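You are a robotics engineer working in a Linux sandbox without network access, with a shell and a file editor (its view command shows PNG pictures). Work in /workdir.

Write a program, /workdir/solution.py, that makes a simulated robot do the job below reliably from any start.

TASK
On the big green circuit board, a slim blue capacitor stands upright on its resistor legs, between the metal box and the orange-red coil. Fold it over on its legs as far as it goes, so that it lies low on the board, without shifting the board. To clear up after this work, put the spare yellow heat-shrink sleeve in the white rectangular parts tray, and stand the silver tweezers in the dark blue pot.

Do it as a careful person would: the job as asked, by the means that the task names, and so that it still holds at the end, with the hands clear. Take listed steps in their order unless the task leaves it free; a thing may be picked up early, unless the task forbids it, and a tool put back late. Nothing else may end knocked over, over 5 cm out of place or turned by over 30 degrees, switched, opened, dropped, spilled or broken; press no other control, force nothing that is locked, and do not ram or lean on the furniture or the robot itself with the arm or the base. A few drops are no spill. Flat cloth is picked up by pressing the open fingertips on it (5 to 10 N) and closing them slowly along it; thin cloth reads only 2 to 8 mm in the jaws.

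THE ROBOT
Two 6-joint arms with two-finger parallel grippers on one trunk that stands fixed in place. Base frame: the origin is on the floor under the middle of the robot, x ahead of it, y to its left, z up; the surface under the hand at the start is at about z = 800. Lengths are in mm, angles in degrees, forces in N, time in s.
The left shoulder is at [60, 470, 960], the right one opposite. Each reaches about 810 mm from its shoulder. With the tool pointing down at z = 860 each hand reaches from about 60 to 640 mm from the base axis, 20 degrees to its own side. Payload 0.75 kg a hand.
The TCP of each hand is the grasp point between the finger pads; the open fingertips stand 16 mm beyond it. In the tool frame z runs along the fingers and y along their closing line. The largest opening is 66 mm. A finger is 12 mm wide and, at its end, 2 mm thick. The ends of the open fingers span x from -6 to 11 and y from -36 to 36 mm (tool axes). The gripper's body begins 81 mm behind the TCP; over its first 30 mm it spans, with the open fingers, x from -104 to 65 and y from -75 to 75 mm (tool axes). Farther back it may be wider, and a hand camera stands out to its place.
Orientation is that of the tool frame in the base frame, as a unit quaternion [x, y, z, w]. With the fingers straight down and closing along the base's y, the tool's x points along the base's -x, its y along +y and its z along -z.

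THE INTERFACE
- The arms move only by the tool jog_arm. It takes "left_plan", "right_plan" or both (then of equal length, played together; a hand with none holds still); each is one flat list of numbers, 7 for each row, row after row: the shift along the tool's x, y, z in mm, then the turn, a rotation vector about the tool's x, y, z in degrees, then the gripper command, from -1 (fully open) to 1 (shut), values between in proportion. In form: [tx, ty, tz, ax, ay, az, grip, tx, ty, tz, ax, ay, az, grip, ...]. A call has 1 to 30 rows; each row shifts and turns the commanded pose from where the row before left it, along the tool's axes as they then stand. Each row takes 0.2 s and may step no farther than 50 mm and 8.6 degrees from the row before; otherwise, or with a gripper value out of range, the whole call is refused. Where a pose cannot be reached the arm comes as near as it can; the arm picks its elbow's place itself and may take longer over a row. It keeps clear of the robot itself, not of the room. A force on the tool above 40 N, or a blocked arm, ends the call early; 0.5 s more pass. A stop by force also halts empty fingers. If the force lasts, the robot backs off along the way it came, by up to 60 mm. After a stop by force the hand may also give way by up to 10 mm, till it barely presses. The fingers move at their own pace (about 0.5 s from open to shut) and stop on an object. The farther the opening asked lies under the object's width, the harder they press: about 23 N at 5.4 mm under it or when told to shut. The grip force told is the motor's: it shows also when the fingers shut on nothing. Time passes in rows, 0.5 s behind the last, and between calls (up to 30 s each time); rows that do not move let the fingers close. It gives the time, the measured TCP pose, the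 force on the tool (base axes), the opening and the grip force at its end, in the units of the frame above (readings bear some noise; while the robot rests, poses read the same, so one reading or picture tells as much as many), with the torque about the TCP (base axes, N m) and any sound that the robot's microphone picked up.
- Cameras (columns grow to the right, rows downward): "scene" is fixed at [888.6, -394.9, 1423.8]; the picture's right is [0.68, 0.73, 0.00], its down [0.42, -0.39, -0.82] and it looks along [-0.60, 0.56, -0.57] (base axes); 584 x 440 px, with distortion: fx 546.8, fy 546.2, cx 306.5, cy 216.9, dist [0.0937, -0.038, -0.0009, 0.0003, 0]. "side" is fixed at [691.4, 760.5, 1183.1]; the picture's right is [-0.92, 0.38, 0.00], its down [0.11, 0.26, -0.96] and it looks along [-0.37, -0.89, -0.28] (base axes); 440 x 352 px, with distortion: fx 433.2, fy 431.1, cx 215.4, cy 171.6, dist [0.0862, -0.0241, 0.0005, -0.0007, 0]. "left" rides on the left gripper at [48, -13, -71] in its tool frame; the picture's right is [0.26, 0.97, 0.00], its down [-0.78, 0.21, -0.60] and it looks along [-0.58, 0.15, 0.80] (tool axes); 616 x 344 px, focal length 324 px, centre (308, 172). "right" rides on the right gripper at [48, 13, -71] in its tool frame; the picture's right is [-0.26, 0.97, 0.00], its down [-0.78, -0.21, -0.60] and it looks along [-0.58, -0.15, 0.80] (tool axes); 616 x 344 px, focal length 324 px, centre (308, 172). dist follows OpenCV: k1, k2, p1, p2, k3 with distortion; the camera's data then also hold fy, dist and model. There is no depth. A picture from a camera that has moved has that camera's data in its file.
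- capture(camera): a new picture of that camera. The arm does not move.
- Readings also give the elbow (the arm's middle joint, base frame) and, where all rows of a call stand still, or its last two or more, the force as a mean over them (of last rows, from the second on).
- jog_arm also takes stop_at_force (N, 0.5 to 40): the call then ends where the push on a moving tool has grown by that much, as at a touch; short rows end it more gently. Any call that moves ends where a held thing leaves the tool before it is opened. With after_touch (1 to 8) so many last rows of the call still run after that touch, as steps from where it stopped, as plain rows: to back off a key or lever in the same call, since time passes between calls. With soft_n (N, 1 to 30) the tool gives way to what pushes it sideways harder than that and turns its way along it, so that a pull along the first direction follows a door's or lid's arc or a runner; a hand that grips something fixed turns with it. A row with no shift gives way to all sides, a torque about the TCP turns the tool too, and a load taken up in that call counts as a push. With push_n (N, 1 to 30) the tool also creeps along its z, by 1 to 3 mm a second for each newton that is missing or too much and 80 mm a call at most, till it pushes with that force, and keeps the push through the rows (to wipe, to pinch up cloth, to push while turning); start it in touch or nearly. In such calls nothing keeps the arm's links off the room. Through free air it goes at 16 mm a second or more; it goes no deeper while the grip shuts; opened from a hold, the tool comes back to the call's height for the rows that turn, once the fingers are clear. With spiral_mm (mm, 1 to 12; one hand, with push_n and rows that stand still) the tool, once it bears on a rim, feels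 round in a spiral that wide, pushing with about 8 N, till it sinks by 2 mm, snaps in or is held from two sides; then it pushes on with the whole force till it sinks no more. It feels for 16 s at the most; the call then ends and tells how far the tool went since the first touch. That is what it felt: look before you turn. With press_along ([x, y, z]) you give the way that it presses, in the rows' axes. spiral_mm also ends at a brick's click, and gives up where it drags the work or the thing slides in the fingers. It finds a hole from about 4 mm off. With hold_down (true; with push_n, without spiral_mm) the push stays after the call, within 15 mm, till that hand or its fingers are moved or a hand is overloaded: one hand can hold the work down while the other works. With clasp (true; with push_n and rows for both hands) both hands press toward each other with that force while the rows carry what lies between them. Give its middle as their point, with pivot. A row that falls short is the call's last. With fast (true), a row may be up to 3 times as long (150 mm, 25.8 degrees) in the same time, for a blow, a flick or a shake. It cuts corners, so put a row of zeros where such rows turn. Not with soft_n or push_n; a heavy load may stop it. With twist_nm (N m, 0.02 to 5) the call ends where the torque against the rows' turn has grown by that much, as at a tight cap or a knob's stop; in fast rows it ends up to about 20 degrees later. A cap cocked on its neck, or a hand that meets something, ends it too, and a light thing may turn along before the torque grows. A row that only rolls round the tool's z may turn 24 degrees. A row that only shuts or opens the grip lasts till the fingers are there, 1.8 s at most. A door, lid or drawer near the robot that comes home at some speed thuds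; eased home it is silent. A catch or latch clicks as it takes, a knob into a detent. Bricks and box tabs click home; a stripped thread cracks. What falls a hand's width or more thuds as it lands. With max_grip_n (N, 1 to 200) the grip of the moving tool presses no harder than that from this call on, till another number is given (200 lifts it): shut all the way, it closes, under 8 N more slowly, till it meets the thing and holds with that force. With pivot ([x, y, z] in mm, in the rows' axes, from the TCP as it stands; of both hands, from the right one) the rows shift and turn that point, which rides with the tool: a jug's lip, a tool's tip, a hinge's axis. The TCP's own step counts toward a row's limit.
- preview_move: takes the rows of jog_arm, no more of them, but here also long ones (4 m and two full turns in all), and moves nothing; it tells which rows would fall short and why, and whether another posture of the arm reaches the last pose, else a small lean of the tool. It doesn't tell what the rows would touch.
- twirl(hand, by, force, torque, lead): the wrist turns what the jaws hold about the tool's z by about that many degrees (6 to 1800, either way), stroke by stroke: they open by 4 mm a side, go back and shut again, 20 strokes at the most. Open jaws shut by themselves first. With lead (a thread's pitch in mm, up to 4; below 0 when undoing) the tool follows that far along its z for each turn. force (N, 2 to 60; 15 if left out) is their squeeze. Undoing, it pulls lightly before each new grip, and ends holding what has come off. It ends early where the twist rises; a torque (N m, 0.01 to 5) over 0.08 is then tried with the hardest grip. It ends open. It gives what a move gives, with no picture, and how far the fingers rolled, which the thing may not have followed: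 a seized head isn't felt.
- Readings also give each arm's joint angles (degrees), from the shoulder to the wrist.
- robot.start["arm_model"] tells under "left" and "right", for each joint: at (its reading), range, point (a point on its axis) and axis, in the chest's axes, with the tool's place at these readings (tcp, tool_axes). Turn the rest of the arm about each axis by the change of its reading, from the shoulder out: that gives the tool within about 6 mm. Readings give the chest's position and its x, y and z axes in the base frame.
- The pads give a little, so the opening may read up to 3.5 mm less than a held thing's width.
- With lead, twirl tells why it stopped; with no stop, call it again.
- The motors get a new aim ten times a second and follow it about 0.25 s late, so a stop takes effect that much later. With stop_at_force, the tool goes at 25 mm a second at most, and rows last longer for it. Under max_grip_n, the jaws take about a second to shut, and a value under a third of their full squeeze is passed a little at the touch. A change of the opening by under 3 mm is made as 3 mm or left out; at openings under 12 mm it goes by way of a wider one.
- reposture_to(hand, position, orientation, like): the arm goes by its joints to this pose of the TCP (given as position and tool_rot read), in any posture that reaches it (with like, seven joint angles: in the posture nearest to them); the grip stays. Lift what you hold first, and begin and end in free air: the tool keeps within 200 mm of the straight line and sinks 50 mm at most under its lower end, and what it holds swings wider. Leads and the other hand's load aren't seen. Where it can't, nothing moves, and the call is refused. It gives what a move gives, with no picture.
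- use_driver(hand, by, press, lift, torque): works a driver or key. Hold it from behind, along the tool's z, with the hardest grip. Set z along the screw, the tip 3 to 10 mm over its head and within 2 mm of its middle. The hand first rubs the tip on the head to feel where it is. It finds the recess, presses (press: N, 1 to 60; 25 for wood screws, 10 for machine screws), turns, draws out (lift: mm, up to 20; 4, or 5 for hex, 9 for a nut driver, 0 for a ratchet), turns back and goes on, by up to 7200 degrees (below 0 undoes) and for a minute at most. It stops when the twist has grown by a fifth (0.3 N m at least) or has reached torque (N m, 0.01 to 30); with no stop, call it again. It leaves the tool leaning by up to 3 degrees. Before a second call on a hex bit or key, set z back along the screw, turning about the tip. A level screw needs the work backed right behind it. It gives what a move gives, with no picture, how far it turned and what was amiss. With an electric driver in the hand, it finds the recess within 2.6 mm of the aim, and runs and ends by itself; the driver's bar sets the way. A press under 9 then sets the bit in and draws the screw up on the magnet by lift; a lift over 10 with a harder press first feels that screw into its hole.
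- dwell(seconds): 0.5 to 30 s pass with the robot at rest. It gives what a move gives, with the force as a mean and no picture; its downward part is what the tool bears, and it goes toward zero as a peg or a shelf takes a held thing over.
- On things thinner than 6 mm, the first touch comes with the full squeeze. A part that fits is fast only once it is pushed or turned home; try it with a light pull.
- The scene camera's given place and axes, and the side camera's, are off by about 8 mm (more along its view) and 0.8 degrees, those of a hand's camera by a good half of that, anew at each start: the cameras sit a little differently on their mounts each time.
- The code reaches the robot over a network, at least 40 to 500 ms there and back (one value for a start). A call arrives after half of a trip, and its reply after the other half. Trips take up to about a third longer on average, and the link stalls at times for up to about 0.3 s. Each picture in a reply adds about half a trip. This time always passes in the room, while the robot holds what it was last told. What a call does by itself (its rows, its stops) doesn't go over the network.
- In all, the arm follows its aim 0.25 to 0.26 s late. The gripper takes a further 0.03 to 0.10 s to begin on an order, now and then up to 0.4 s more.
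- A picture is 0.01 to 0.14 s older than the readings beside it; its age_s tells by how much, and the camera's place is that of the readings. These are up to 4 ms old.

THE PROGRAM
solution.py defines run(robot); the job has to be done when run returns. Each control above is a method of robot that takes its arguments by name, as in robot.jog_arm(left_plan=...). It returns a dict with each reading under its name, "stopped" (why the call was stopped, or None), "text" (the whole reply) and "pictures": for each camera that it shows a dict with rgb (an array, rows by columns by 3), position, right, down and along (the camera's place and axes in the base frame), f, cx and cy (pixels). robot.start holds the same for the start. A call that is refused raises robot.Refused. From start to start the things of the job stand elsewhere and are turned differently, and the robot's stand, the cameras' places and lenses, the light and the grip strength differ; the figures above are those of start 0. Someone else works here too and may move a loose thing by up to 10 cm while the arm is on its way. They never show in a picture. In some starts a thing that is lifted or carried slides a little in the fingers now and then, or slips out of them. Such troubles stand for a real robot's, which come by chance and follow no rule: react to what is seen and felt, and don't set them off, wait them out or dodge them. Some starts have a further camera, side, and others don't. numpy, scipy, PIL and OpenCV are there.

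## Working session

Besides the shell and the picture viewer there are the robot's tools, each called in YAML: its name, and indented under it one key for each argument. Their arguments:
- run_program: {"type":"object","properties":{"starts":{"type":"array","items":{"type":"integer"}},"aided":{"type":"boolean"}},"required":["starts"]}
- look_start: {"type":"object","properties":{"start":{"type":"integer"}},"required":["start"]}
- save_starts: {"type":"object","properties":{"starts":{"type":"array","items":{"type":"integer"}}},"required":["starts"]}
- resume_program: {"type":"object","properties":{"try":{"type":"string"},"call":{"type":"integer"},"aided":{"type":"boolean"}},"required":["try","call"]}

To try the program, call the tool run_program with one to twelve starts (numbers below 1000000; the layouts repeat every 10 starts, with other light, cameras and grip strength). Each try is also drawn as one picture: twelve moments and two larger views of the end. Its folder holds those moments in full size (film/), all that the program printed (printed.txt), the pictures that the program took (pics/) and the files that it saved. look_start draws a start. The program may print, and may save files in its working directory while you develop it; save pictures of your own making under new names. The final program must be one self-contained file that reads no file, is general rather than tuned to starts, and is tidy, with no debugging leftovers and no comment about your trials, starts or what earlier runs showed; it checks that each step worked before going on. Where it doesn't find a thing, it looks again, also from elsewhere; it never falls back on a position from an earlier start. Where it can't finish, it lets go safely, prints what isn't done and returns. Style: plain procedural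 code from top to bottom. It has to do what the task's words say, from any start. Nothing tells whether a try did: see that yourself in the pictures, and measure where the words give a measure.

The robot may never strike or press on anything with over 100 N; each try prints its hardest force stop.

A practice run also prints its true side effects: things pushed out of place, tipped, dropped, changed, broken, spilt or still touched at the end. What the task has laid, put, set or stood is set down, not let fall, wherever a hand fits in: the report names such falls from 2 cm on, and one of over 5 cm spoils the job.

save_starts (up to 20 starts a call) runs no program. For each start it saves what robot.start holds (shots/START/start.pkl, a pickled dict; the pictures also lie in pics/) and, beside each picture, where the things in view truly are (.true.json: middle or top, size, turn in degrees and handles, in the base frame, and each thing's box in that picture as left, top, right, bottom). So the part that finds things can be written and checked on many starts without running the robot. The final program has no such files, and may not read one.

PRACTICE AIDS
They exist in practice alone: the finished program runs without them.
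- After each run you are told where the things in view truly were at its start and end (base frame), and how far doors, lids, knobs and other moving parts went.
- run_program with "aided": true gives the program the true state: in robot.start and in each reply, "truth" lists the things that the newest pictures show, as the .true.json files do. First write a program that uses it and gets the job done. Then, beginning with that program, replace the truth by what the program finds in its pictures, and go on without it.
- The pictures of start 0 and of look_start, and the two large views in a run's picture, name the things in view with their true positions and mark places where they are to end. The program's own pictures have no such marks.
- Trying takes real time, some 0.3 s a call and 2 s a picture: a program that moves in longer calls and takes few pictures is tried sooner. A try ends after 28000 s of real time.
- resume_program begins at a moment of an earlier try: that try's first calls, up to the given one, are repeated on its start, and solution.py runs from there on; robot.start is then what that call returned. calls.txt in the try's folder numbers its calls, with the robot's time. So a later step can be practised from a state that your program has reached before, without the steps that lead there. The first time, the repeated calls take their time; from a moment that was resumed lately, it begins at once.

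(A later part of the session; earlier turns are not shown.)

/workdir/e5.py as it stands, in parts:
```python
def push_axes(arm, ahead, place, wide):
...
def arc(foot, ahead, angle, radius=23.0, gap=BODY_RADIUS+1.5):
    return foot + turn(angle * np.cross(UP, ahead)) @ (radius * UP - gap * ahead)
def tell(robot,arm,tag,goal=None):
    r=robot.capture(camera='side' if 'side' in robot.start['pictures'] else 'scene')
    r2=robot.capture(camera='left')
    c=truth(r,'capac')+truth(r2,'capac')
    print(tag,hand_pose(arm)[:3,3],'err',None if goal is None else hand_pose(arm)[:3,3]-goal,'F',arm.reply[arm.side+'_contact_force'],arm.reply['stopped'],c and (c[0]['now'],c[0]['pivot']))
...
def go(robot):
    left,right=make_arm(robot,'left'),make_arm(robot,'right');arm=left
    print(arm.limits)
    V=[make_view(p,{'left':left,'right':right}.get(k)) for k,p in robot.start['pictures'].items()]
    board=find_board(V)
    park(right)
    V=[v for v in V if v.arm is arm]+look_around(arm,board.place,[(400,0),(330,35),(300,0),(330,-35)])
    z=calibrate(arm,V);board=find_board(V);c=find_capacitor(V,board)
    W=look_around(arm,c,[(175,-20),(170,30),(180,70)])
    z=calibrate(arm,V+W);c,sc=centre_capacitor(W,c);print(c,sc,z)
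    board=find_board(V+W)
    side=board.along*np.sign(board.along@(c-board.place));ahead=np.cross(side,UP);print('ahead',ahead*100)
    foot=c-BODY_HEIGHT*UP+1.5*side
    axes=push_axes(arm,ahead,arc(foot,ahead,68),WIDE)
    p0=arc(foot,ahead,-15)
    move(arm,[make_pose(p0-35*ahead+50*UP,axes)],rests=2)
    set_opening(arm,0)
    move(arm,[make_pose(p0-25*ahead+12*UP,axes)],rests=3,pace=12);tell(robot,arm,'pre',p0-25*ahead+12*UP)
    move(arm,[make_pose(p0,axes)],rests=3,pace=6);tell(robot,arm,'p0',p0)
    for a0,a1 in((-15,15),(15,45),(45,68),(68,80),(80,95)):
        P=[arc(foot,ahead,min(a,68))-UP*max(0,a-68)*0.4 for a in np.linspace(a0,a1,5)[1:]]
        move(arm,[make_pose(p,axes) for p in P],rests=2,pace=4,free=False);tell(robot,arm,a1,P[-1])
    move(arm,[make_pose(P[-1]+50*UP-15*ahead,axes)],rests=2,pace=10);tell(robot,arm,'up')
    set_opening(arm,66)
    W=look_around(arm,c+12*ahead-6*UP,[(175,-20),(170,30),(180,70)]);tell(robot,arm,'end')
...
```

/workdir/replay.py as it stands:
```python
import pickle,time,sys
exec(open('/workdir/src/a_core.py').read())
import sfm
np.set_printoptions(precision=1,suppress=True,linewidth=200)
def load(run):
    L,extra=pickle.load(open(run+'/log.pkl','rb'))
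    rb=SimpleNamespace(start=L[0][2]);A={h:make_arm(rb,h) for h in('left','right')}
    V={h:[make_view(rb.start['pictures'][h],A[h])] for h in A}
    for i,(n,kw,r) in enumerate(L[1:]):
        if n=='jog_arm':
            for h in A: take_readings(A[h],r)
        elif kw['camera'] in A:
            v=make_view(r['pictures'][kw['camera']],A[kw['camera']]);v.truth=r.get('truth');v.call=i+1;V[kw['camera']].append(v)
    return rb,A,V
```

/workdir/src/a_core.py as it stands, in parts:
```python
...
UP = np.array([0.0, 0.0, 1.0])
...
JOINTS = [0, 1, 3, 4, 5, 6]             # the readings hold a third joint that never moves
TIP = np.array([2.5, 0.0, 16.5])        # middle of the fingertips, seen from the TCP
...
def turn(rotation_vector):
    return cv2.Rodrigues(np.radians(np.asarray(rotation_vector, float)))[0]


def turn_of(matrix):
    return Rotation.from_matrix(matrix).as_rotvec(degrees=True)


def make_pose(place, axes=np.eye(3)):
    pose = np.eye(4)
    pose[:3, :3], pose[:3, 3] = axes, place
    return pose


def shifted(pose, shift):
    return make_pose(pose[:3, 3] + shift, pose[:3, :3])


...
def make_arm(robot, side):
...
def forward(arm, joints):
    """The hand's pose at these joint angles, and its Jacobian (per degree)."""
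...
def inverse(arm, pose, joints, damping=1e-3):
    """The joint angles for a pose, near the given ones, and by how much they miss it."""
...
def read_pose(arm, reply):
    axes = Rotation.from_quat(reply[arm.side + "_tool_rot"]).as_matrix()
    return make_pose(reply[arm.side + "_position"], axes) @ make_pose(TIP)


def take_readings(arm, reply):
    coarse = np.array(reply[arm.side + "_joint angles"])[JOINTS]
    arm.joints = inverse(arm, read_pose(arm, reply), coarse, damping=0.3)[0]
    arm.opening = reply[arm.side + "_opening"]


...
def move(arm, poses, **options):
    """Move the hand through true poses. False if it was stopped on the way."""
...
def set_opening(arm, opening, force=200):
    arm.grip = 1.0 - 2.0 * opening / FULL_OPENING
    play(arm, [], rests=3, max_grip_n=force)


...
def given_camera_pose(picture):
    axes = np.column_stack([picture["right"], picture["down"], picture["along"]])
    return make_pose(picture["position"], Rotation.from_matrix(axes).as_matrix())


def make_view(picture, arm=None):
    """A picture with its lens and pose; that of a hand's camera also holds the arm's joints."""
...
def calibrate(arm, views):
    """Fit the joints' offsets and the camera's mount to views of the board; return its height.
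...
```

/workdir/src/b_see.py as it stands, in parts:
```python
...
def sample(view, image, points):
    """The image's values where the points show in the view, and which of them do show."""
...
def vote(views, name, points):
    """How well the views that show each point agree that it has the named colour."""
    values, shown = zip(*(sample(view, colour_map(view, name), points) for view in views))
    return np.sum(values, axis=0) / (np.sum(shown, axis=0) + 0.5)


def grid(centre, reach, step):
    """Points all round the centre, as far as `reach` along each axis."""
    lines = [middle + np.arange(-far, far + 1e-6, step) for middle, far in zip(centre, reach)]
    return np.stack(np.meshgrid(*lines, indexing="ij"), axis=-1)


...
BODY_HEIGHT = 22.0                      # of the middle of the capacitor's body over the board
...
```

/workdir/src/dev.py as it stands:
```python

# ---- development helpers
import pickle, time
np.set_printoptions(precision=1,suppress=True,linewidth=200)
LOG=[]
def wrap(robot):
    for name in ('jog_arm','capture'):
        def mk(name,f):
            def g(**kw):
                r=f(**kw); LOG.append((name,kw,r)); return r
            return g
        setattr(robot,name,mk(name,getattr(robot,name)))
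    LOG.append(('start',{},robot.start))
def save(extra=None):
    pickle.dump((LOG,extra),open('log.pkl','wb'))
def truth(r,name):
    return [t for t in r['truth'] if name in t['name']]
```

View /workdir/v/a.png

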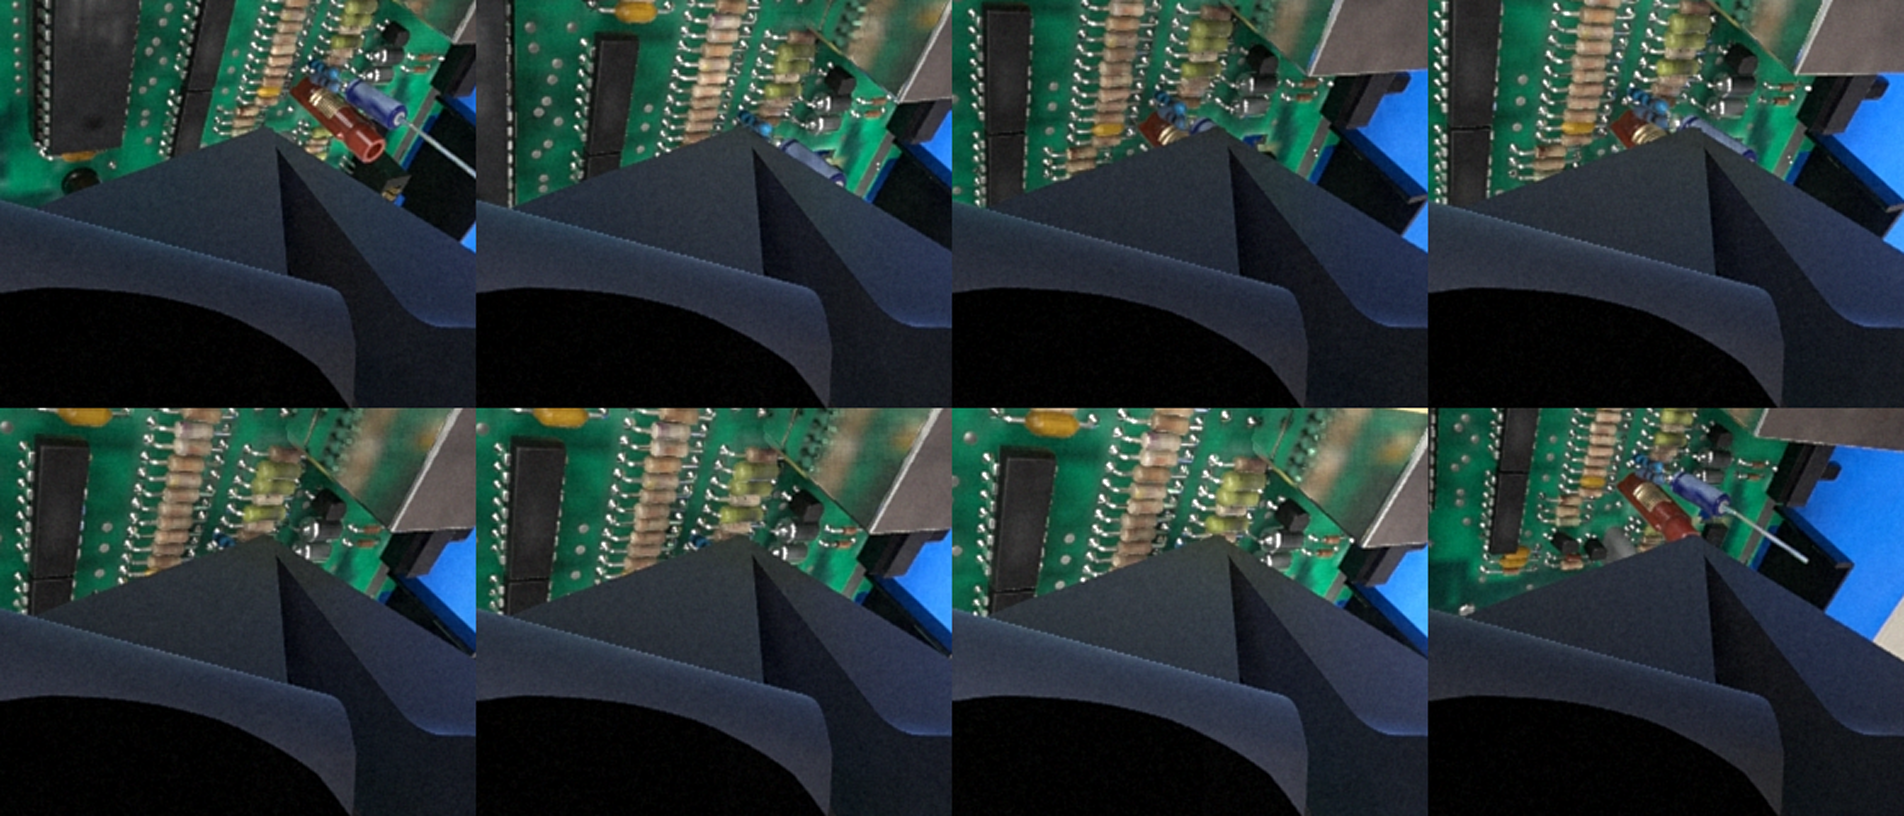

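View /workdir/v/b.png

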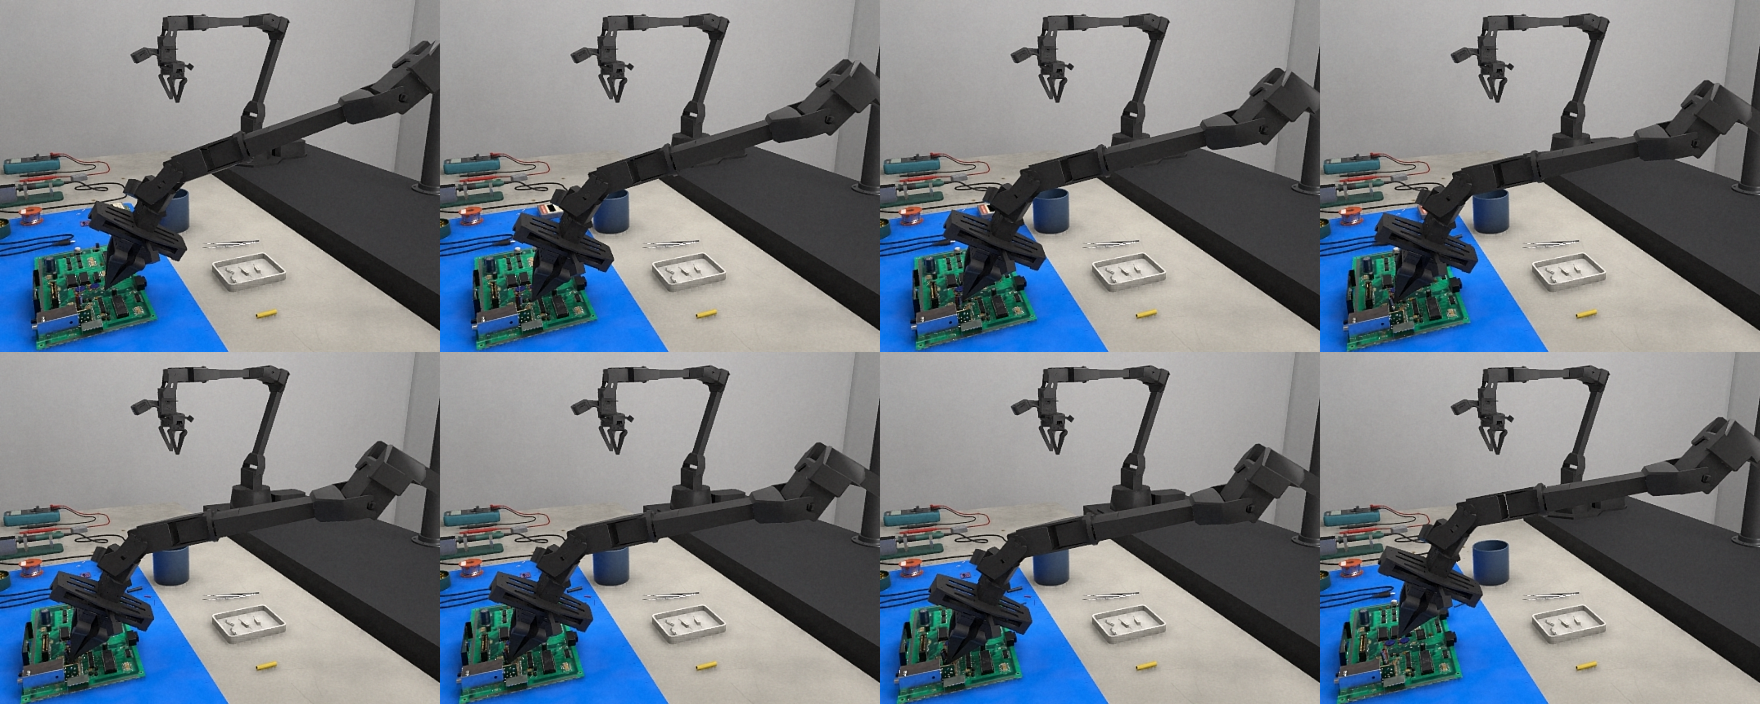

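```bash
cd /workdir && cat > track.py <<'E'
exec(open('replay.py').read())
np.set_printoptions(precision=2)
L,_=pickle.load(open(sys.argv[1]+'/log.pkl','rb'))
rb=SimpleNamespace(start=L[0][2]);A={h:make_arm(rb,h) for h in('left','right')}
a0=int(sys.argv[2]) if len(sys.argv)>2 else 0
for i,(n,kw,r) in enumerate(L):
    if n!='jog_arm': continue
    h='left' if 'left_plan' in kw else 'right';a=A[h]
    for row in np.reshape(kw[h+'_plan'],(-1,7)):
        a.command=a.command@make_pose(-TIP)@make_pose(row[:3],turn(row[3:6]))@make_pose(TIP)
    old=a.joints;take_readings(a,r);qc=inverse(a,a.command,a.joints)[0]
    if i>=a0: print(i,h[0],len(kw[h+'_plan'])//7,'dq',a.joints-old,'cmd-q',qc-a.joints,'F',r[h+'_contact_force'])
    if r['stopped']: a.command=read_pose(a,r)
E
python3 track.py runs/007_start0 14; grep -c . runs/007_start0/calls.txt; ls -la --time-style=full-iso runs/007_start0 | head
```

```text
14 l 11 dq [  2.25  -5.11  11.72  -1.6  -15.7   42.2 ] cmd-q [ 0.23 -2.3   0.29 -0.19 -0.19  0.11] F [20.7, -13.6, -0.9]
16 l 24 dq [  -1.23  -13.86   31.27  -11.93  -28.37 -130.5 ] cmd-q [-0.13 -2.16  0.49 -0.17 -0.65  0.04] F [18.8, -12.5, -3.0]
17 l 3 dq [-0.1  -0.1   0.34  0.45 -0.56 -0.31] cmd-q [-0.03 -2.06  0.14 -0.62 -0.09  0.35] F [9.0, -6.8, -6.5]
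18 l 8 dq [-0.43  5.44 -2.05 -0.28 -3.46  0.63] cmd-q [-0.13 -0.1   0.37 -1.02 -0.77  0.96] F [-16.6, 9.1, 3.8]
21 l 9 dq [-1.33  5.23 -7.5   1.78  2.69 -3.04] cmd-q [-0.13 -0.05  0.07 -0.46 -0.05  0.32] F [-17.4, 10.1, 1.9]
24 l 9 dq [-0.43  2.22 -5.19  1.03  2.59 -1.84] cmd-q [-0.3   0.22 -0.21 -0.35 -0.39  0.42] F [-19.0, 9.2, 5.1]
27 l 9 dq [-0.21  3.27 -5.61  0.29  2.06 -0.23] cmd-q [-0.63  0.06  0.12  0.24 -0.43 -0.74] F [-26.9, 12.9, 2.5]
30 l 9 dq [-0.54  2.17 -2.84  0.62  0.87 -0.9 ] cmd-q [-0.4   0.16 -0.17  0.01 -0.19 -0.49] F [-24.8, 13.2, 2.1]
33 l 8 dq [-0.1   0.34 -0.51  0.27 -0.1  -0.5 ] cmd-q [-0.3   0.18  0.55 -0.77 -1.16  0.16] F [-23.3, 10.7, 6.5]
36 l 8 dq [-0.02  0.47 -0.08 -0.46 -0.88  0.83] cmd-q [-0.28  0.19  1.29 -0.44 -0.97  0.12] F [1.8, -2.8, 9.0]
39 l 8 dq [ 0.66 -7.16  5.46 -0.4   2.96  0.56] cmd-q [ 0.06 -2.49  0.66 -0.08 -0.7  -0.17] F [2.8, 0.6, -7.1]
42 l 3 dq [-0.03 -0.04  0.05  0.43 -0.37 -0.65] cmd-q [ 0.09 -2.45  0.61 -0.5  -0.33  0.47] F [25.1, -14.7, -3.9]
43 l 13 dq [ -3.51   4.47 -17.12  10.75  33.58  37.71] cmd-q [-0.26 -0.93  2.02 -0.05 -1.23  0.01] F [3.2, -2.8, 3.9]
45 l 13 dq [ 4.59 -1.96  5.77 -1.4  -7.83 55.18] cmd-q [ 0.21 -2.76  1.08 -0.23 -0.73 -0.03] F [3.0, -1.1, -6.4]
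47 l 11 dq [  2.51   5.76 -12.81  -1.24   2.03  42.13] cmd-q [ 0.09 -0.44  0.9  -0.16 -0.52  0.17] F [-7.7, 6.3, 1.1]
50
total 19860
drwxr-xr-x  4 agent agent     4096 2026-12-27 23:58:48.440610750 +0000 .
drwxr-xr-x 13 agent agent     4096 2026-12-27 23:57:29.708607429 +0000 ..
-rw-r--r--  1 agent agent      886 1970-01-01 00:00:00.000000000 +0000 calls.txt
drwxr-xr-x  2 agent agent     4096 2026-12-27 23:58:48.432610750 +0000 film
-rw-r--r--  1 agent agent  1310158 1970-01-01 00:00:00.000000000 +0000 film.png
-rw-r--r--  1 agent agent 18974913 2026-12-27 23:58:37.320610281 +0000 log.pkl
drwxr-xr-x  2 agent agent     4096 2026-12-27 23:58:37.309528083 +0000 pics
-rw-r--r--  1 agent agent     1141 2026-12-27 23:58:37.312610281 +0000 printed.txt
-rw-r--r--  1 agent agent    23837 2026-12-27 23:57:29.715224746 +0000 solution.py
```

```bash
cd /workdir && cat > t7.py <<'E'
exec(open('replay.py').read())
np.set_printoptions(precision=2)
L,_=pickle.load(open(sys.argv[1]+'/log.pkl','rb'))
rb=SimpleNamespace(start=L[0][2]);a=make_arm(rb,'left')
for i,(n,kw,r) in enumerate(L):
    if n=='jog_arm' and 'left_plan' in kw:
        take_readings(a,r);c=np.array(r['left_joint angles'])[JOINTS];print(i,'read',c,'fit-read',a.joints-c,'posdiff',forward(a,c)[0][:3,3]-read_pose(a,r)[:3,3],r['left_tool_rot'])
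    elif n=='capture' and kw['camera']=='left':
        v=make_view(r['pictures']['left'],a);print('    cam-read',v.joints-c,'pos',forward(a,v.joints)[0][:3,3]-forward(a,c)[0][:3,3])
E
python3 t7.py runs/007_start0 | tail -32
```

```text
10 read [ 25.4  51.3  46.2   3.4  73.1 -17.2] fit-read [ 0.01  0.06 -0.01  0.13  0.06 -0.03] posdiff [0.53 0.39 0.62] [0.356, 0.931, -0.036, 0.079]
    cam-read [-0.04  0.12 -0.04  0.04  0.11 -0.04] pos [-0.33  0.44 -1.09]
12 read [30.1 57.  28.4  2.2 81.7 38.3] fit-read [ 0.06  0.11 -0.21 -0.05  0.06  0.06] posdiff [-0.05  0.56 -0.04] [-0.072, 0.991, -0.079, 0.083]
    cam-read [ 0.06  0.09 -0.2  -0.05  0.09  0.05] pos [-0.08 -0.48  0.09]
14 read [32.4 52.  39.8  0.6 66.2 80.5] fit-read [ 0.01 -0.    0.1  -0.05 -0.14  0.06] posdiff [-0.14 -0.02  0.45] [-0.402, 0.896, -0.162, 0.102]
    cam-read [ 0.06  0.34 -0.55 -0.05  0.24  0.06] pos [ 0.37 -0.83 -0.53]
16 read [ 31.2  38.1  71.1 -11.3  37.7 -49.9] fit-read [-0.02  0.04  0.08 -0.08 -0.01 -0.04] posdiff [ 0.12 -0.53  0.89] [0.664, 0.687, 0.125, 0.266]
17 read [ 31.1  38.   71.5 -10.9  37.2 -50.3] fit-read [-0.02  0.04  0.02 -0.04 -0.07  0.05] posdiff [-0.22 -0.22  0.4 ] [0.664, 0.687, 0.123, 0.269]
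18 read [ 30.6  43.4  69.5 -11.2  33.7 -49.6] fit-read [ 0.04  0.08 -0.03 -0.01 -0.03 -0.02] posdiff [0.14 0.48 0.61] [0.662, 0.689, 0.121, 0.27]
    cam-read [-0.12  0.22 -0.32  0.23  0.22 -0.33] pos [ 0.85  0.64 -0.83]
21 read [ 29.3  48.6  62.1  -9.5  36.3 -52.6] fit-read [ 0.01  0.11 -0.13  0.07  0.06 -0.06] posdiff [-0.04  0.33  0.49] [0.664, 0.689, 0.121, 0.264]
    cam-read [-0.09  0.21 -0.36  0.2   0.27 -0.28] pos [ 0.69  0.49 -0.62]
24 read [ 28.9  50.9  56.8  -8.5  39.  -54.3] fit-read [-0.02  0.02 -0.02  0.1  -0.05 -0.2 ] posdiff [-0.14  0.16  0.05] [0.666, 0.686, 0.122, 0.266]
    cam-read [-0.13  0.21 -0.37  0.21  0.25 -0.34] pos [ 0.95  0.84 -0.41]
27 read [ 28.7  54.1  51.3  -8.1  41.  -54.8] fit-read [-0.03  0.1  -0.13 -0.01  0.01  0.07] posdiff [-0.49 -0.16  0.2 ] [0.663, 0.688, 0.123, 0.268]
    cam-read [-0.17  0.13 -0.24  0.19  0.17 -0.26] pos [ 0.94  1.41 -0.26]
30 read [ 28.1  56.3  48.3  -7.4  41.9 -55.7] fit-read [ 0.03  0.06  0.02 -0.09 -0.02  0.08] posdiff [0.22 0.08 0.81] [0.663, 0.689, 0.122, 0.266]
    cam-read [-0.14  0.26 -0.44  0.15  0.29 -0.33] pos [ 0.93  1.05 -0.72]
33 read [ 28.   56.7  47.8  -7.2  41.8 -56.1] fit-read [ 0.03  0.    0.01 -0.02 -0.02 -0.02] posdiff [0.14 0.32 0.07] [0.664, 0.687, 0.122, 0.268]
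    cam-read [-0.12  0.27 -0.46  0.14  0.31 -0.34] pos [ 0.91  0.92 -0.59]
36 read [ 28.   57.1  47.8  -7.7  40.7 -55.3] fit-read [ 0.01  0.08 -0.07  0.02  0.2   0.01] posdiff [ 0.5  -0.12  0.88] [0.66, 0.689, 0.124, 0.272]
    cam-read [-0.11  0.27 -0.4   0.15  0.32 -0.25] pos [ 0.57  0.95 -1.11]
39 read [ 28.7  49.9  53.3  -8.   43.7 -54.8] fit-read [-0.03  0.11 -0.1  -0.08  0.16  0.07] posdiff [-0.07 -0.65  0.89] [0.662, 0.691, 0.123, 0.262]
    cam-read [-0.18  0.23 -0.29  0.09  0.25 -0.29] pos [ 0.95  1.77 -1.22]
42 read [ 28.7  49.9  53.4  -7.8  43.4 -55.3] fit-read [-0.06  0.07 -0.15  0.15  0.09 -0.08] posdiff [-0.37 -0.22 -0.03] [0.664, 0.688, 0.122, 0.265]
43 read [ 25.1  54.4  36.2   3.   77.  -17.7] fit-read [ 0.02  0.04 -0.07  0.1   0.06  0.03] posdiff [0.32 0.57 0.08] [0.359, 0.926, -0.034, 0.106]
    cam-read [-0.04  0.07 -0.13  0.05  0.15 -0.03] pos [-0.06  0.29 -0.14]
45 read [29.7 52.4 42.   1.8 69.2 37.4] fit-read [ 0.01  0.08 -0.1  -0.1   0.03  0.12] posdiff [-0.23 -0.12  0.34] [-0.071, 0.987, -0.091, 0.111]
    cam-read [-0.    0.17 -0.23 -0.07  0.12  0.01] pos [ 0.29  0.12 -0.59]
47 read [32.2 58.2 29.2  0.5 71.2 79.7] fit-read [ 0.02  0.04 -0.11 -0.04  0.07 -0.05] posdiff [-0.    0.14 -0.18] [-0.396, 0.899, -0.156, 0.101]
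    cam-read [ 0.06  0.34 -0.68 -0.09  0.33  0.05] pos [ 0.28 -0.66  0.06]
    cam-read [ 0.06  0.34 -0.68 -0.09  0.33  0.05] pos [ 0.28 -0.66  0.06]
```

```bash
cd /workdir && cat > t8.py <<'E'
exec(open('replay.py').read())
np.set_printoptions(precision=2)
for run in ('007_start0','006_start7','006_start4'):
  L,_=pickle.load(open('runs/'+run+'/log.pkl','rb'))
  rb=SimpleNamespace(start=L[0][2]);a=make_arm(rb,'left');Ms=[]
  f=lambda m:np.r_[m[:3,3],turn_of(m[:3,:3]@a.given_mount[:3,:3].T)]
  for i,(n,kw,r) in enumerate(L):
    if n=='jog_arm': last=r
    elif n=='capture' and kw['camera']=='left': Ms.append(f(np.linalg.inv(read_pose(a,last))@given_camera_pose(r['pictures']['left'])))
  print(np.mean(Ms,0),np.std(Ms,0));print(f(a.given_mount),f(np.linalg.inv(read_pose(a,rb.start))@given_camera_pose(rb.start['pictures']['left'])))
print(rb.start['arm_model']['left'],rb.start['left_position'],rb.start['chest position'])
E
python3 t8.py
python3 - <<'E'
s=open('/workdir/e5.py').read()
a=s.index("    p0=arc(foot,ahead,-15)")
s=s[:a]+'''    foot=foot+2.5*side
    move(arm,[make_pose(foot-45*ahead+80*UP,axes)],rests=2)
    set_opening(arm,0)
    for h in (46,39,34,30,27):
        p=foot+h*UP+(h-22)*0.13*side
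        move(arm,[make_pose(p-30*ahead+8*UP,axes)],rests=1,pace=12)
        move(arm,[make_pose(p-12*ahead,axes)],rests=3,pace=6)
        move(arm,[make_pose(p+4*ahead,axes)],rests=3,pace=3,free=False);tell(robot,arm,h,p+4*ahead)
        r=robot.capture(camera='side')
        if truth(r,'capac')[0]['now']>2: break
    for k in range(1,5):
        p=foot+turn(k*15*side)@(h*UP)+(h-22)*0.13*side
        move(arm,[make_pose(p,axes)],rests=3,pace=3,free=False);tell(robot,arm,k,p)
    move(arm,[make_pose(p+50*UP-15*ahead,axes)],rests=2,pace=10);tell(robot,arm,'up')
WIDE=1
'''
open('/workdir/e6.py','w').write(s)
E
cat src/a_core.py src/b_see.py src/dev.py e6.py > solution.py
```

```text
[ 45.15 -12.37 -86.99   0.03   0.04   0.02] [0.43 0.56 0.24 0.06 0.04 0.05]
[ 44.57 -12.85 -87.22   0.     0.     0.  ] [ 44.77 -12.63 -87.03   0.04  -0.    -0.04]
[ 44.72 -13.05 -87.1   -0.02  -0.    -0.01] [0.42 0.48 0.19 0.06 0.03 0.05]
[ 44.92 -13.4  -87.04   0.     0.     0.  ] [ 44.74 -13.29 -87.06   0.01   0.03  -0.05]
[ 44.88 -13.08 -87.18   0.02  -0.02  -0.02] [0.58 0.41 0.19 0.05 0.05 0.03]
[ 44.9  -13.6  -87.21   0.     0.     0.  ] [ 45.2  -13.63 -87.33   0.07   0.    -0.03]
{'at': [48.89, -4.61, 0.0, 80.53, 0.04, 104.62, 48.76], 'range': [[-175.0, 175.0], [-104.0, 70.0], [0.0, 0.0], [2.0, 178.0], [-175.0, 175.0], [-105.0, 126.0], [-175.0, 175.0]], 'point': [[60.0, 470.0, -48.0], [60.0, 470.0, 0.0], [60.0, 470.0, 0.0], [83.2, 443.5, 303.8], [210.7, 297.3, 352.5], [274.5, 224.2, 376.8], [273.8, 224.9, 272.1]], 'axis': [[0.0, 0.0, -1.0], [0.7534, 0.6575, 0.0], [0.0, 0.0, 0.0], [0.7534, 0.6575, 0.0], [-0.6378, 0.7308, -0.2433], [0.7535, 0.6574, -0.0007], [0.0068, -0.0067, 1.0]], 'slides': [False, False, False, False, False, False, False], 'tcp': [273.2, 225.6, 177.1], 'tool_axes': [[-1.0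, 0.0015, 0.006], [0.0015, 1.0, 0.0067], [-0.006, 0.0067, -1.0]]} [273.5, 225.6, 1137.0] [0.0, -0.1, 960.0]
```

run_program:
  starts: [0]
  aided: true

```text
start 0: the program ran to its end; ended at 57 s after 38 calls; force stops 0; side effects: none; picture: runs/008_start0/film.png
truly, at the start (base frame, mm): upright blue capacitor middle [663.0, 161.0, 824.0], turned to -0.0 degrees (shut 0.0, open 68.0); wide heat-shrink sleeve middle [410.0, 270.0, 803.0], turned -90.0 degrees; white parts tray top [380.0, 150.0, 803.0], turned -90.0 degrees; curved tweezers middle [357.0, 31.0, 801.0], turned 173.0 degrees; tool pot middle [443.0, -106.0, 840.0], turned 17.0 degrees; tweezers leaf middle [357.0, 31.0, 805.0], turned to 5.0 degrees (shut 5.0, open 0.0); cement resistor middle [362.0, 150.0, 806.0], turned -96.0 degrees; cement resistor middle [386.0, 150.0, 806.0], turned -82.0 degrees; one-amp ceramic fuse middle [416.0, 166.0, 806.0], turned -90.0 degrees; white parts tray middle [380.0, 150.0, 807.0], turned -90.0 degrees; two-amp ceramic fuse middle [410.0, 136.0, 806.0], turned -70.0 degrees; fine heat-shrink sleeve middle [510.0, -2.0, 803.0], turned -15.0 degrees; wide heat-shrink sleeve middle [534.0, -72.0, 805.0], turned -80.0 degrees; thin heat-shrink sleeve middle [538.0, -2.0, 803.0], turned -70.0 degrees; solid-core audio wire middle [581.0, -122.0, 803.0], turned -90.0 degrees; processor chip middle [600.0, 8.0, 811.0], turned -90.0 degrees
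truly, at the end (base frame, mm): upright blue capacitor middle [682.0, 161.0, 817.0], turned to 54.9 degrees (shut 0.0, open 68.0); wide heat-shrink sleeve middle [410.0, 270.0, 803.0], turned -90.0 degrees; white parts tray top [380.0, 150.0, 803.0], turned -90.0 degrees; curved tweezers middle [357.0, 31.0, 801.0], turned 173.0 degrees; tool pot middle [443.0, -106.0, 840.0], turned 17.0 degrees; channel switch middle [730.0, 159.0, 810.0], slid to 0.0 (shut 0.0, open 5.0); video chip middle [613.0, 173.0, 811.0], turned -91.0 degrees; hue trimmer wheel middle [661.0, 99.0, 810.0], turned to 0.0 degrees (shut -130.0, open 130.0); console circuit board middle [645.0, 79.0, 819.0], turned -91.0 degrees; phase trimmer wheel middle [639.0, 100.0, 810.0], turned to 0.0 degrees (shut -130.0, open 130.0); ram one memory chip middle [671.0, 65.0, 811.0], turned -91.0 degrees; ram two memory chip middle [651.0, 66.0, 811.0], turned -91.0 degrees; bus buffer chip middle [631.0, 70.0, 811.0], turned -91.0 degrees; blue bench mat middle [675.0, 20.0, 801.0], turned -90.0 degrees; processor chip middle [601.0, 9.0, 811.0], turned -91.0 degrees; fume fan switch middle [879.0, 117.0, 811.0], slid to 0.0 (shut 0.0, open 12.0)
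truly, parts that move: upright blue capacitor turns from 0 (shut) to 68 (open) degrees: -0 at the start, -0 to 54.9 on the way, 54.9 at the end; tweezers leaf turns from 5 (shut) to 0 (open) degrees: 5 at the start, 5 to 5 on the way, 5 at the end; phase trimmer wheel turns from -130 (shut) to 130 (open) degrees: -0 at the start, -0 to -0 on the way, 0 at the end; hue trimmer wheel turns from -130 (shut) to 130 (open) degrees: -0 at the start, -0 to -0 on the way, 0 at the end; channel switch slides from 0 (shut) to 5 (open) mm: 0 at the start, 0 to 0 on the way, 0 at the end; reset button slides from 0 (shut) to 2 (open) mm: -0 at the start, -0 to -0 on the way, -0 at the end; fume fan switch slides from 0 (shut) to 12 (open) mm: 0 at the start, 0 to 0 on the way, 0 at the end
[[-175.  175.]
 [-104.   70.]
 [   2.  178.]
 [-175.  175.]
 [-105.  126.]
 [-175.  175.]]
capacitor score 0.24387309954966183 0.06226985261818064
[665.5 171.  830. ] 0.40330142449223205 805.9486618938123
ahead [100.  -0.   0.]
lean 32.5 [ 27.9  56.6  48.   -7.8  41.4 -55.7]
46 [667.9 177.9 854.5] err [-1.6 -0.2  0.5] F [-25.3, 11.9, 1.5] None (2.3, [664.0, 157.0, 806.0])
1 [675.3 176.3 853.4] err [-2.1 -1.8  0.9] F [-26.6, 12.1, 0.7] None (10.6, [665.0, 157.0, 806.0])
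2 [687.1 175.3 849.9] err [-1.4 -2.8  2.1] F [-28.4, 12.2, 2.1] None (24.6, [666.0, 157.0, 806.0])
3 [697.1 175.3 843.7] err [-0.9 -2.8  3.2] F [-28.0, 12.7, 1.6] None (39.5, [666.0, 157.0, 806.0])
4 [705.7 175.1 834.8] err [ 0.4 -3.   3.8] F [-28.4, 12.9, 3.5] None (54.9, [667.0, 157.0, 806.0])
up [690.9 178.3 880.8] err None F [31.8, -16.2, -1.5] None (54.9, [667.0, 157.0, 806.0])
```

```bash
cd /workdir && cat > t9.py <<'E'
exec(open('replay.py').read());exec(open('src/b_see.py').read())
rb,A,V=load('runs/006_start0');a=A['right'];V=V['right'];calibrate(a,V[:5])
pts=grid([643,75,806],[110,170,0],0.4)[:,:,0]
ims=[]
for v in V[1:5]:
    c=[sample(v,v.rgb[...,k].astype(np.float32),pts) for k in range(3)]
    ims.append(np.where(c[0][1][...,None],np.dstack([x[0] for x in c]),np.nan))
m=np.nan_to_num(np.nanmedian(ims,0)).astype(np.uint8)
g=vote(V[1:5],'green',pts)
out=np.hstack([m[::-1,::-1],np.uint8(np.dstack([g]*3)*255)[::-1,::-1]]).copy()
for x in range(560,740,20): cv2.putText(out,str(x),(0,int((753-x)/0.4)),0,0.4,(255,255,0))
for y in range(-80,240,20): cv2.putText(out,str(y),(int((245-y)/0.4),12),0,0.4,(255,255,0))
cv2.imwrite('v/a.png',out[...,::-1])
# stiffness
rows=[]
for run in ('006_start0','006_start7','006_start4','007_start0','008_start0'):
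  L,_=pickle.load(open('runs/'+run+'/log.pkl','rb'))
  rb=SimpleNamespace(start=L[0][2]);A={h:make_arm(rb,h) for h in('left','right')};R=[]
  for i,(n,kw,r) in enumerate(L):
    if n!='jog_arm': continue
    h='left' if 'left_plan' in kw else 'right';a=A[h]
    for row in np.reshape(kw[h+'_plan'],(-1,7)):
        a.command=a.command@make_pose(-TIP)@make_pose(row[:3],turn(row[3:6]))@make_pose(TIP)
    take_readings(a,r);qc=inverse(a,a.command,a.joints)[0]
    if r['stopped']: a.command=read_pose(a,r);continue
    p,J=forward(a,a.joints);F=np.array(r[h+'_contact_force']);Mo=np.array(r[h+'_moment'])+np.cross(-p[:3,:3]@TIP/1000,F)
    tau=J[:3].T@F*57.3/1000+J[3:].T@Mo
    R.append(np.r_[qc-a.joints,tau])
  R=np.array(R);np.set_printoptions(precision=2)
  print(run,[ (np.polyfit(R[:,j],R[:,6+j],1).round(2).tolist(),round(np.corrcoef(R[:,j],R[:,6+j])[0,1],2)) for j in range(6)])
E
python3 t9.py 2>&1 | grep -v Warn
```

```text
006_start0 [([-0.41, -0.0], np.float64(-0.35)), ([0.82, 0.6], np.float64(0.45)), ([-0.38, -0.71], np.float64(-0.06)), ([-0.06, -0.0], np.float64(-0.17)), ([-2.59, -0.89], np.float64(-0.26)), ([-0.04, 0.02], np.float64(-0.27))]
006_start7 [([-0.35, 0.07], np.float64(-0.21)), ([1.14, 1.17], np.float64(0.5)), ([-1.59, 0.28], np.float64(-0.23)), ([-0.06, -0.02], np.float64(-0.16)), ([-1.98, -0.41], np.float64(-0.27)), ([-0.0, -0.0], np.float64(-0.0))]
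006_start4 [([-0.59, 0.02], np.float64(-0.32)), ([0.96, 1.49], np.float64(0.55)), ([-2.77, 0.77], np.float64(-0.37)), ([-0.2, -0.07], np.float64(-0.44)), ([-0.94, -0.11], np.float64(-0.1)), ([-0.03, 0.01], np.float64(-0.25))]
007_start0 [([-0.6, 0.18], np.float64(-0.28)), ([-0.45, -0.2], np.float64(-0.22)), ([-3.39, 1.96], np.float64(-0.5)), ([-0.0, 0.06], np.float64(-0.01)), ([0.96, 0.71], np.float64(0.11)), ([-0.01, -0.01], np.float64(-0.1))]
008_start0 [([-0.66, 0.38], np.float64(-0.5)), ([1.12, 1.32], np.float64(0.75)), ([-3.3, 2.12], np.float64(-0.37)), ([0.07, 0.14], np.float64(0.13)), ([-0.25, 0.63], np.float64(-0.02)), ([0.05, -0.02], np.float64(0.31))]
```

View /workdir/v/a.png

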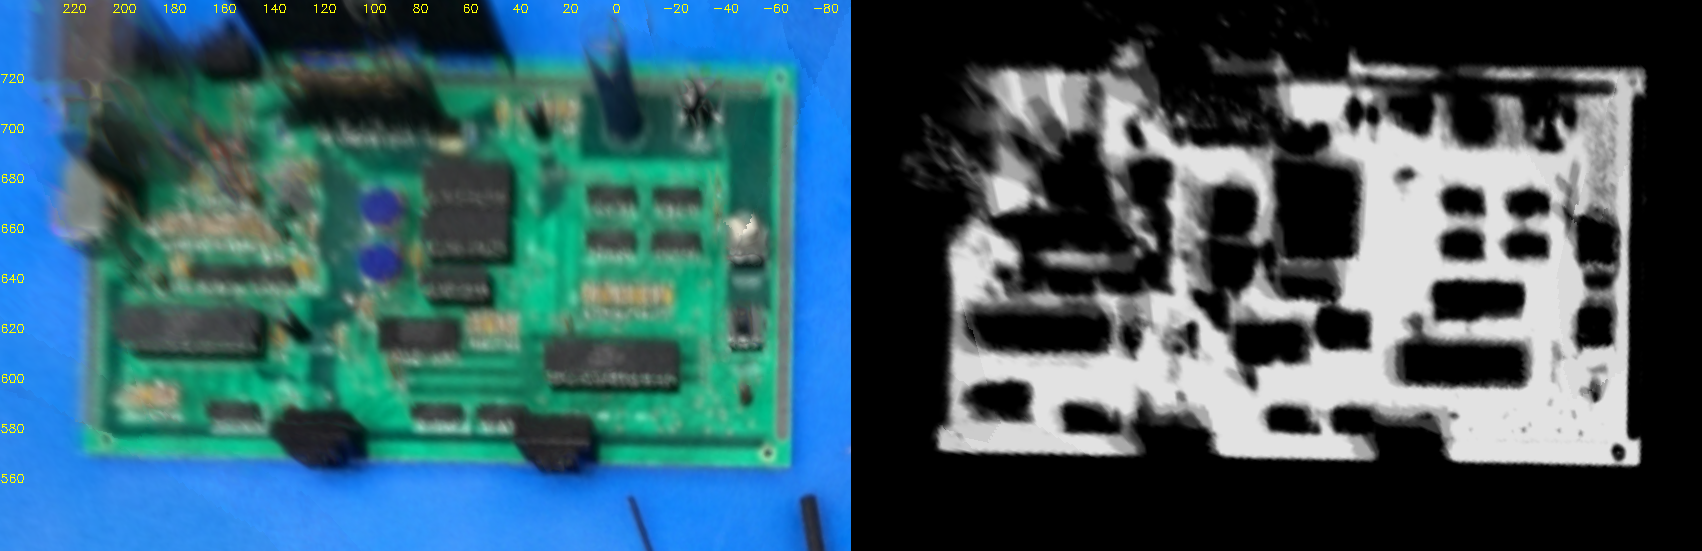

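```bash
cd /workdir && python3 - <<'E'
s=open('/workdir/e5.py').read()
a=s.index("    foot=c-BODY_HEIGHT")
s=s[:a]+'''    foot=c-BODY_HEIGHT*UP+3*side
    axes=push_axes(arm,ahead,arc(foot,ahead,68,38),1)
    P=lambda a,r,down=0: make_pose(arc(foot,ahead,a,r,2.0)-down*UP,axes)
    move(arm,[shifted(P(0,50),-40*ahead+35*UP)],rests=2)
    set_opening(arm,0)
    move(arm,[shifted(P(0,50),-20*ahead+12*UP)],rests=2,pace=12)
    move(arm,[P(-5,51)],rests=3,pace=6);tell(robot,arm,'p0',P(-5,51)[:3,3])
    for path in ([(0,48,1),(4,46,4),(10,44,6)],[(20,42,7),(30,40,7)],[(45,38,7),(60,37,7),(68,36,8)],[(68,36,16)]):
        move(arm,[P(*p) for p in path],rests=1,pace=4,free=False);tell(robot,arm,path[-1],P(*path[-1][:2])[:3,3])
    move(arm,[shifted(P(68,36),50*UP-15*ahead)],rests=2,pace=10);tell(robot,arm,'up')
'''
s=s.replace("    print(arm.limits)\n","")
open('/workdir/e7.py','w').write(s)
E
cat src/a_core.py src/b_see.py src/dev.py e7.py > solution.py
```

```text
(no output)
```

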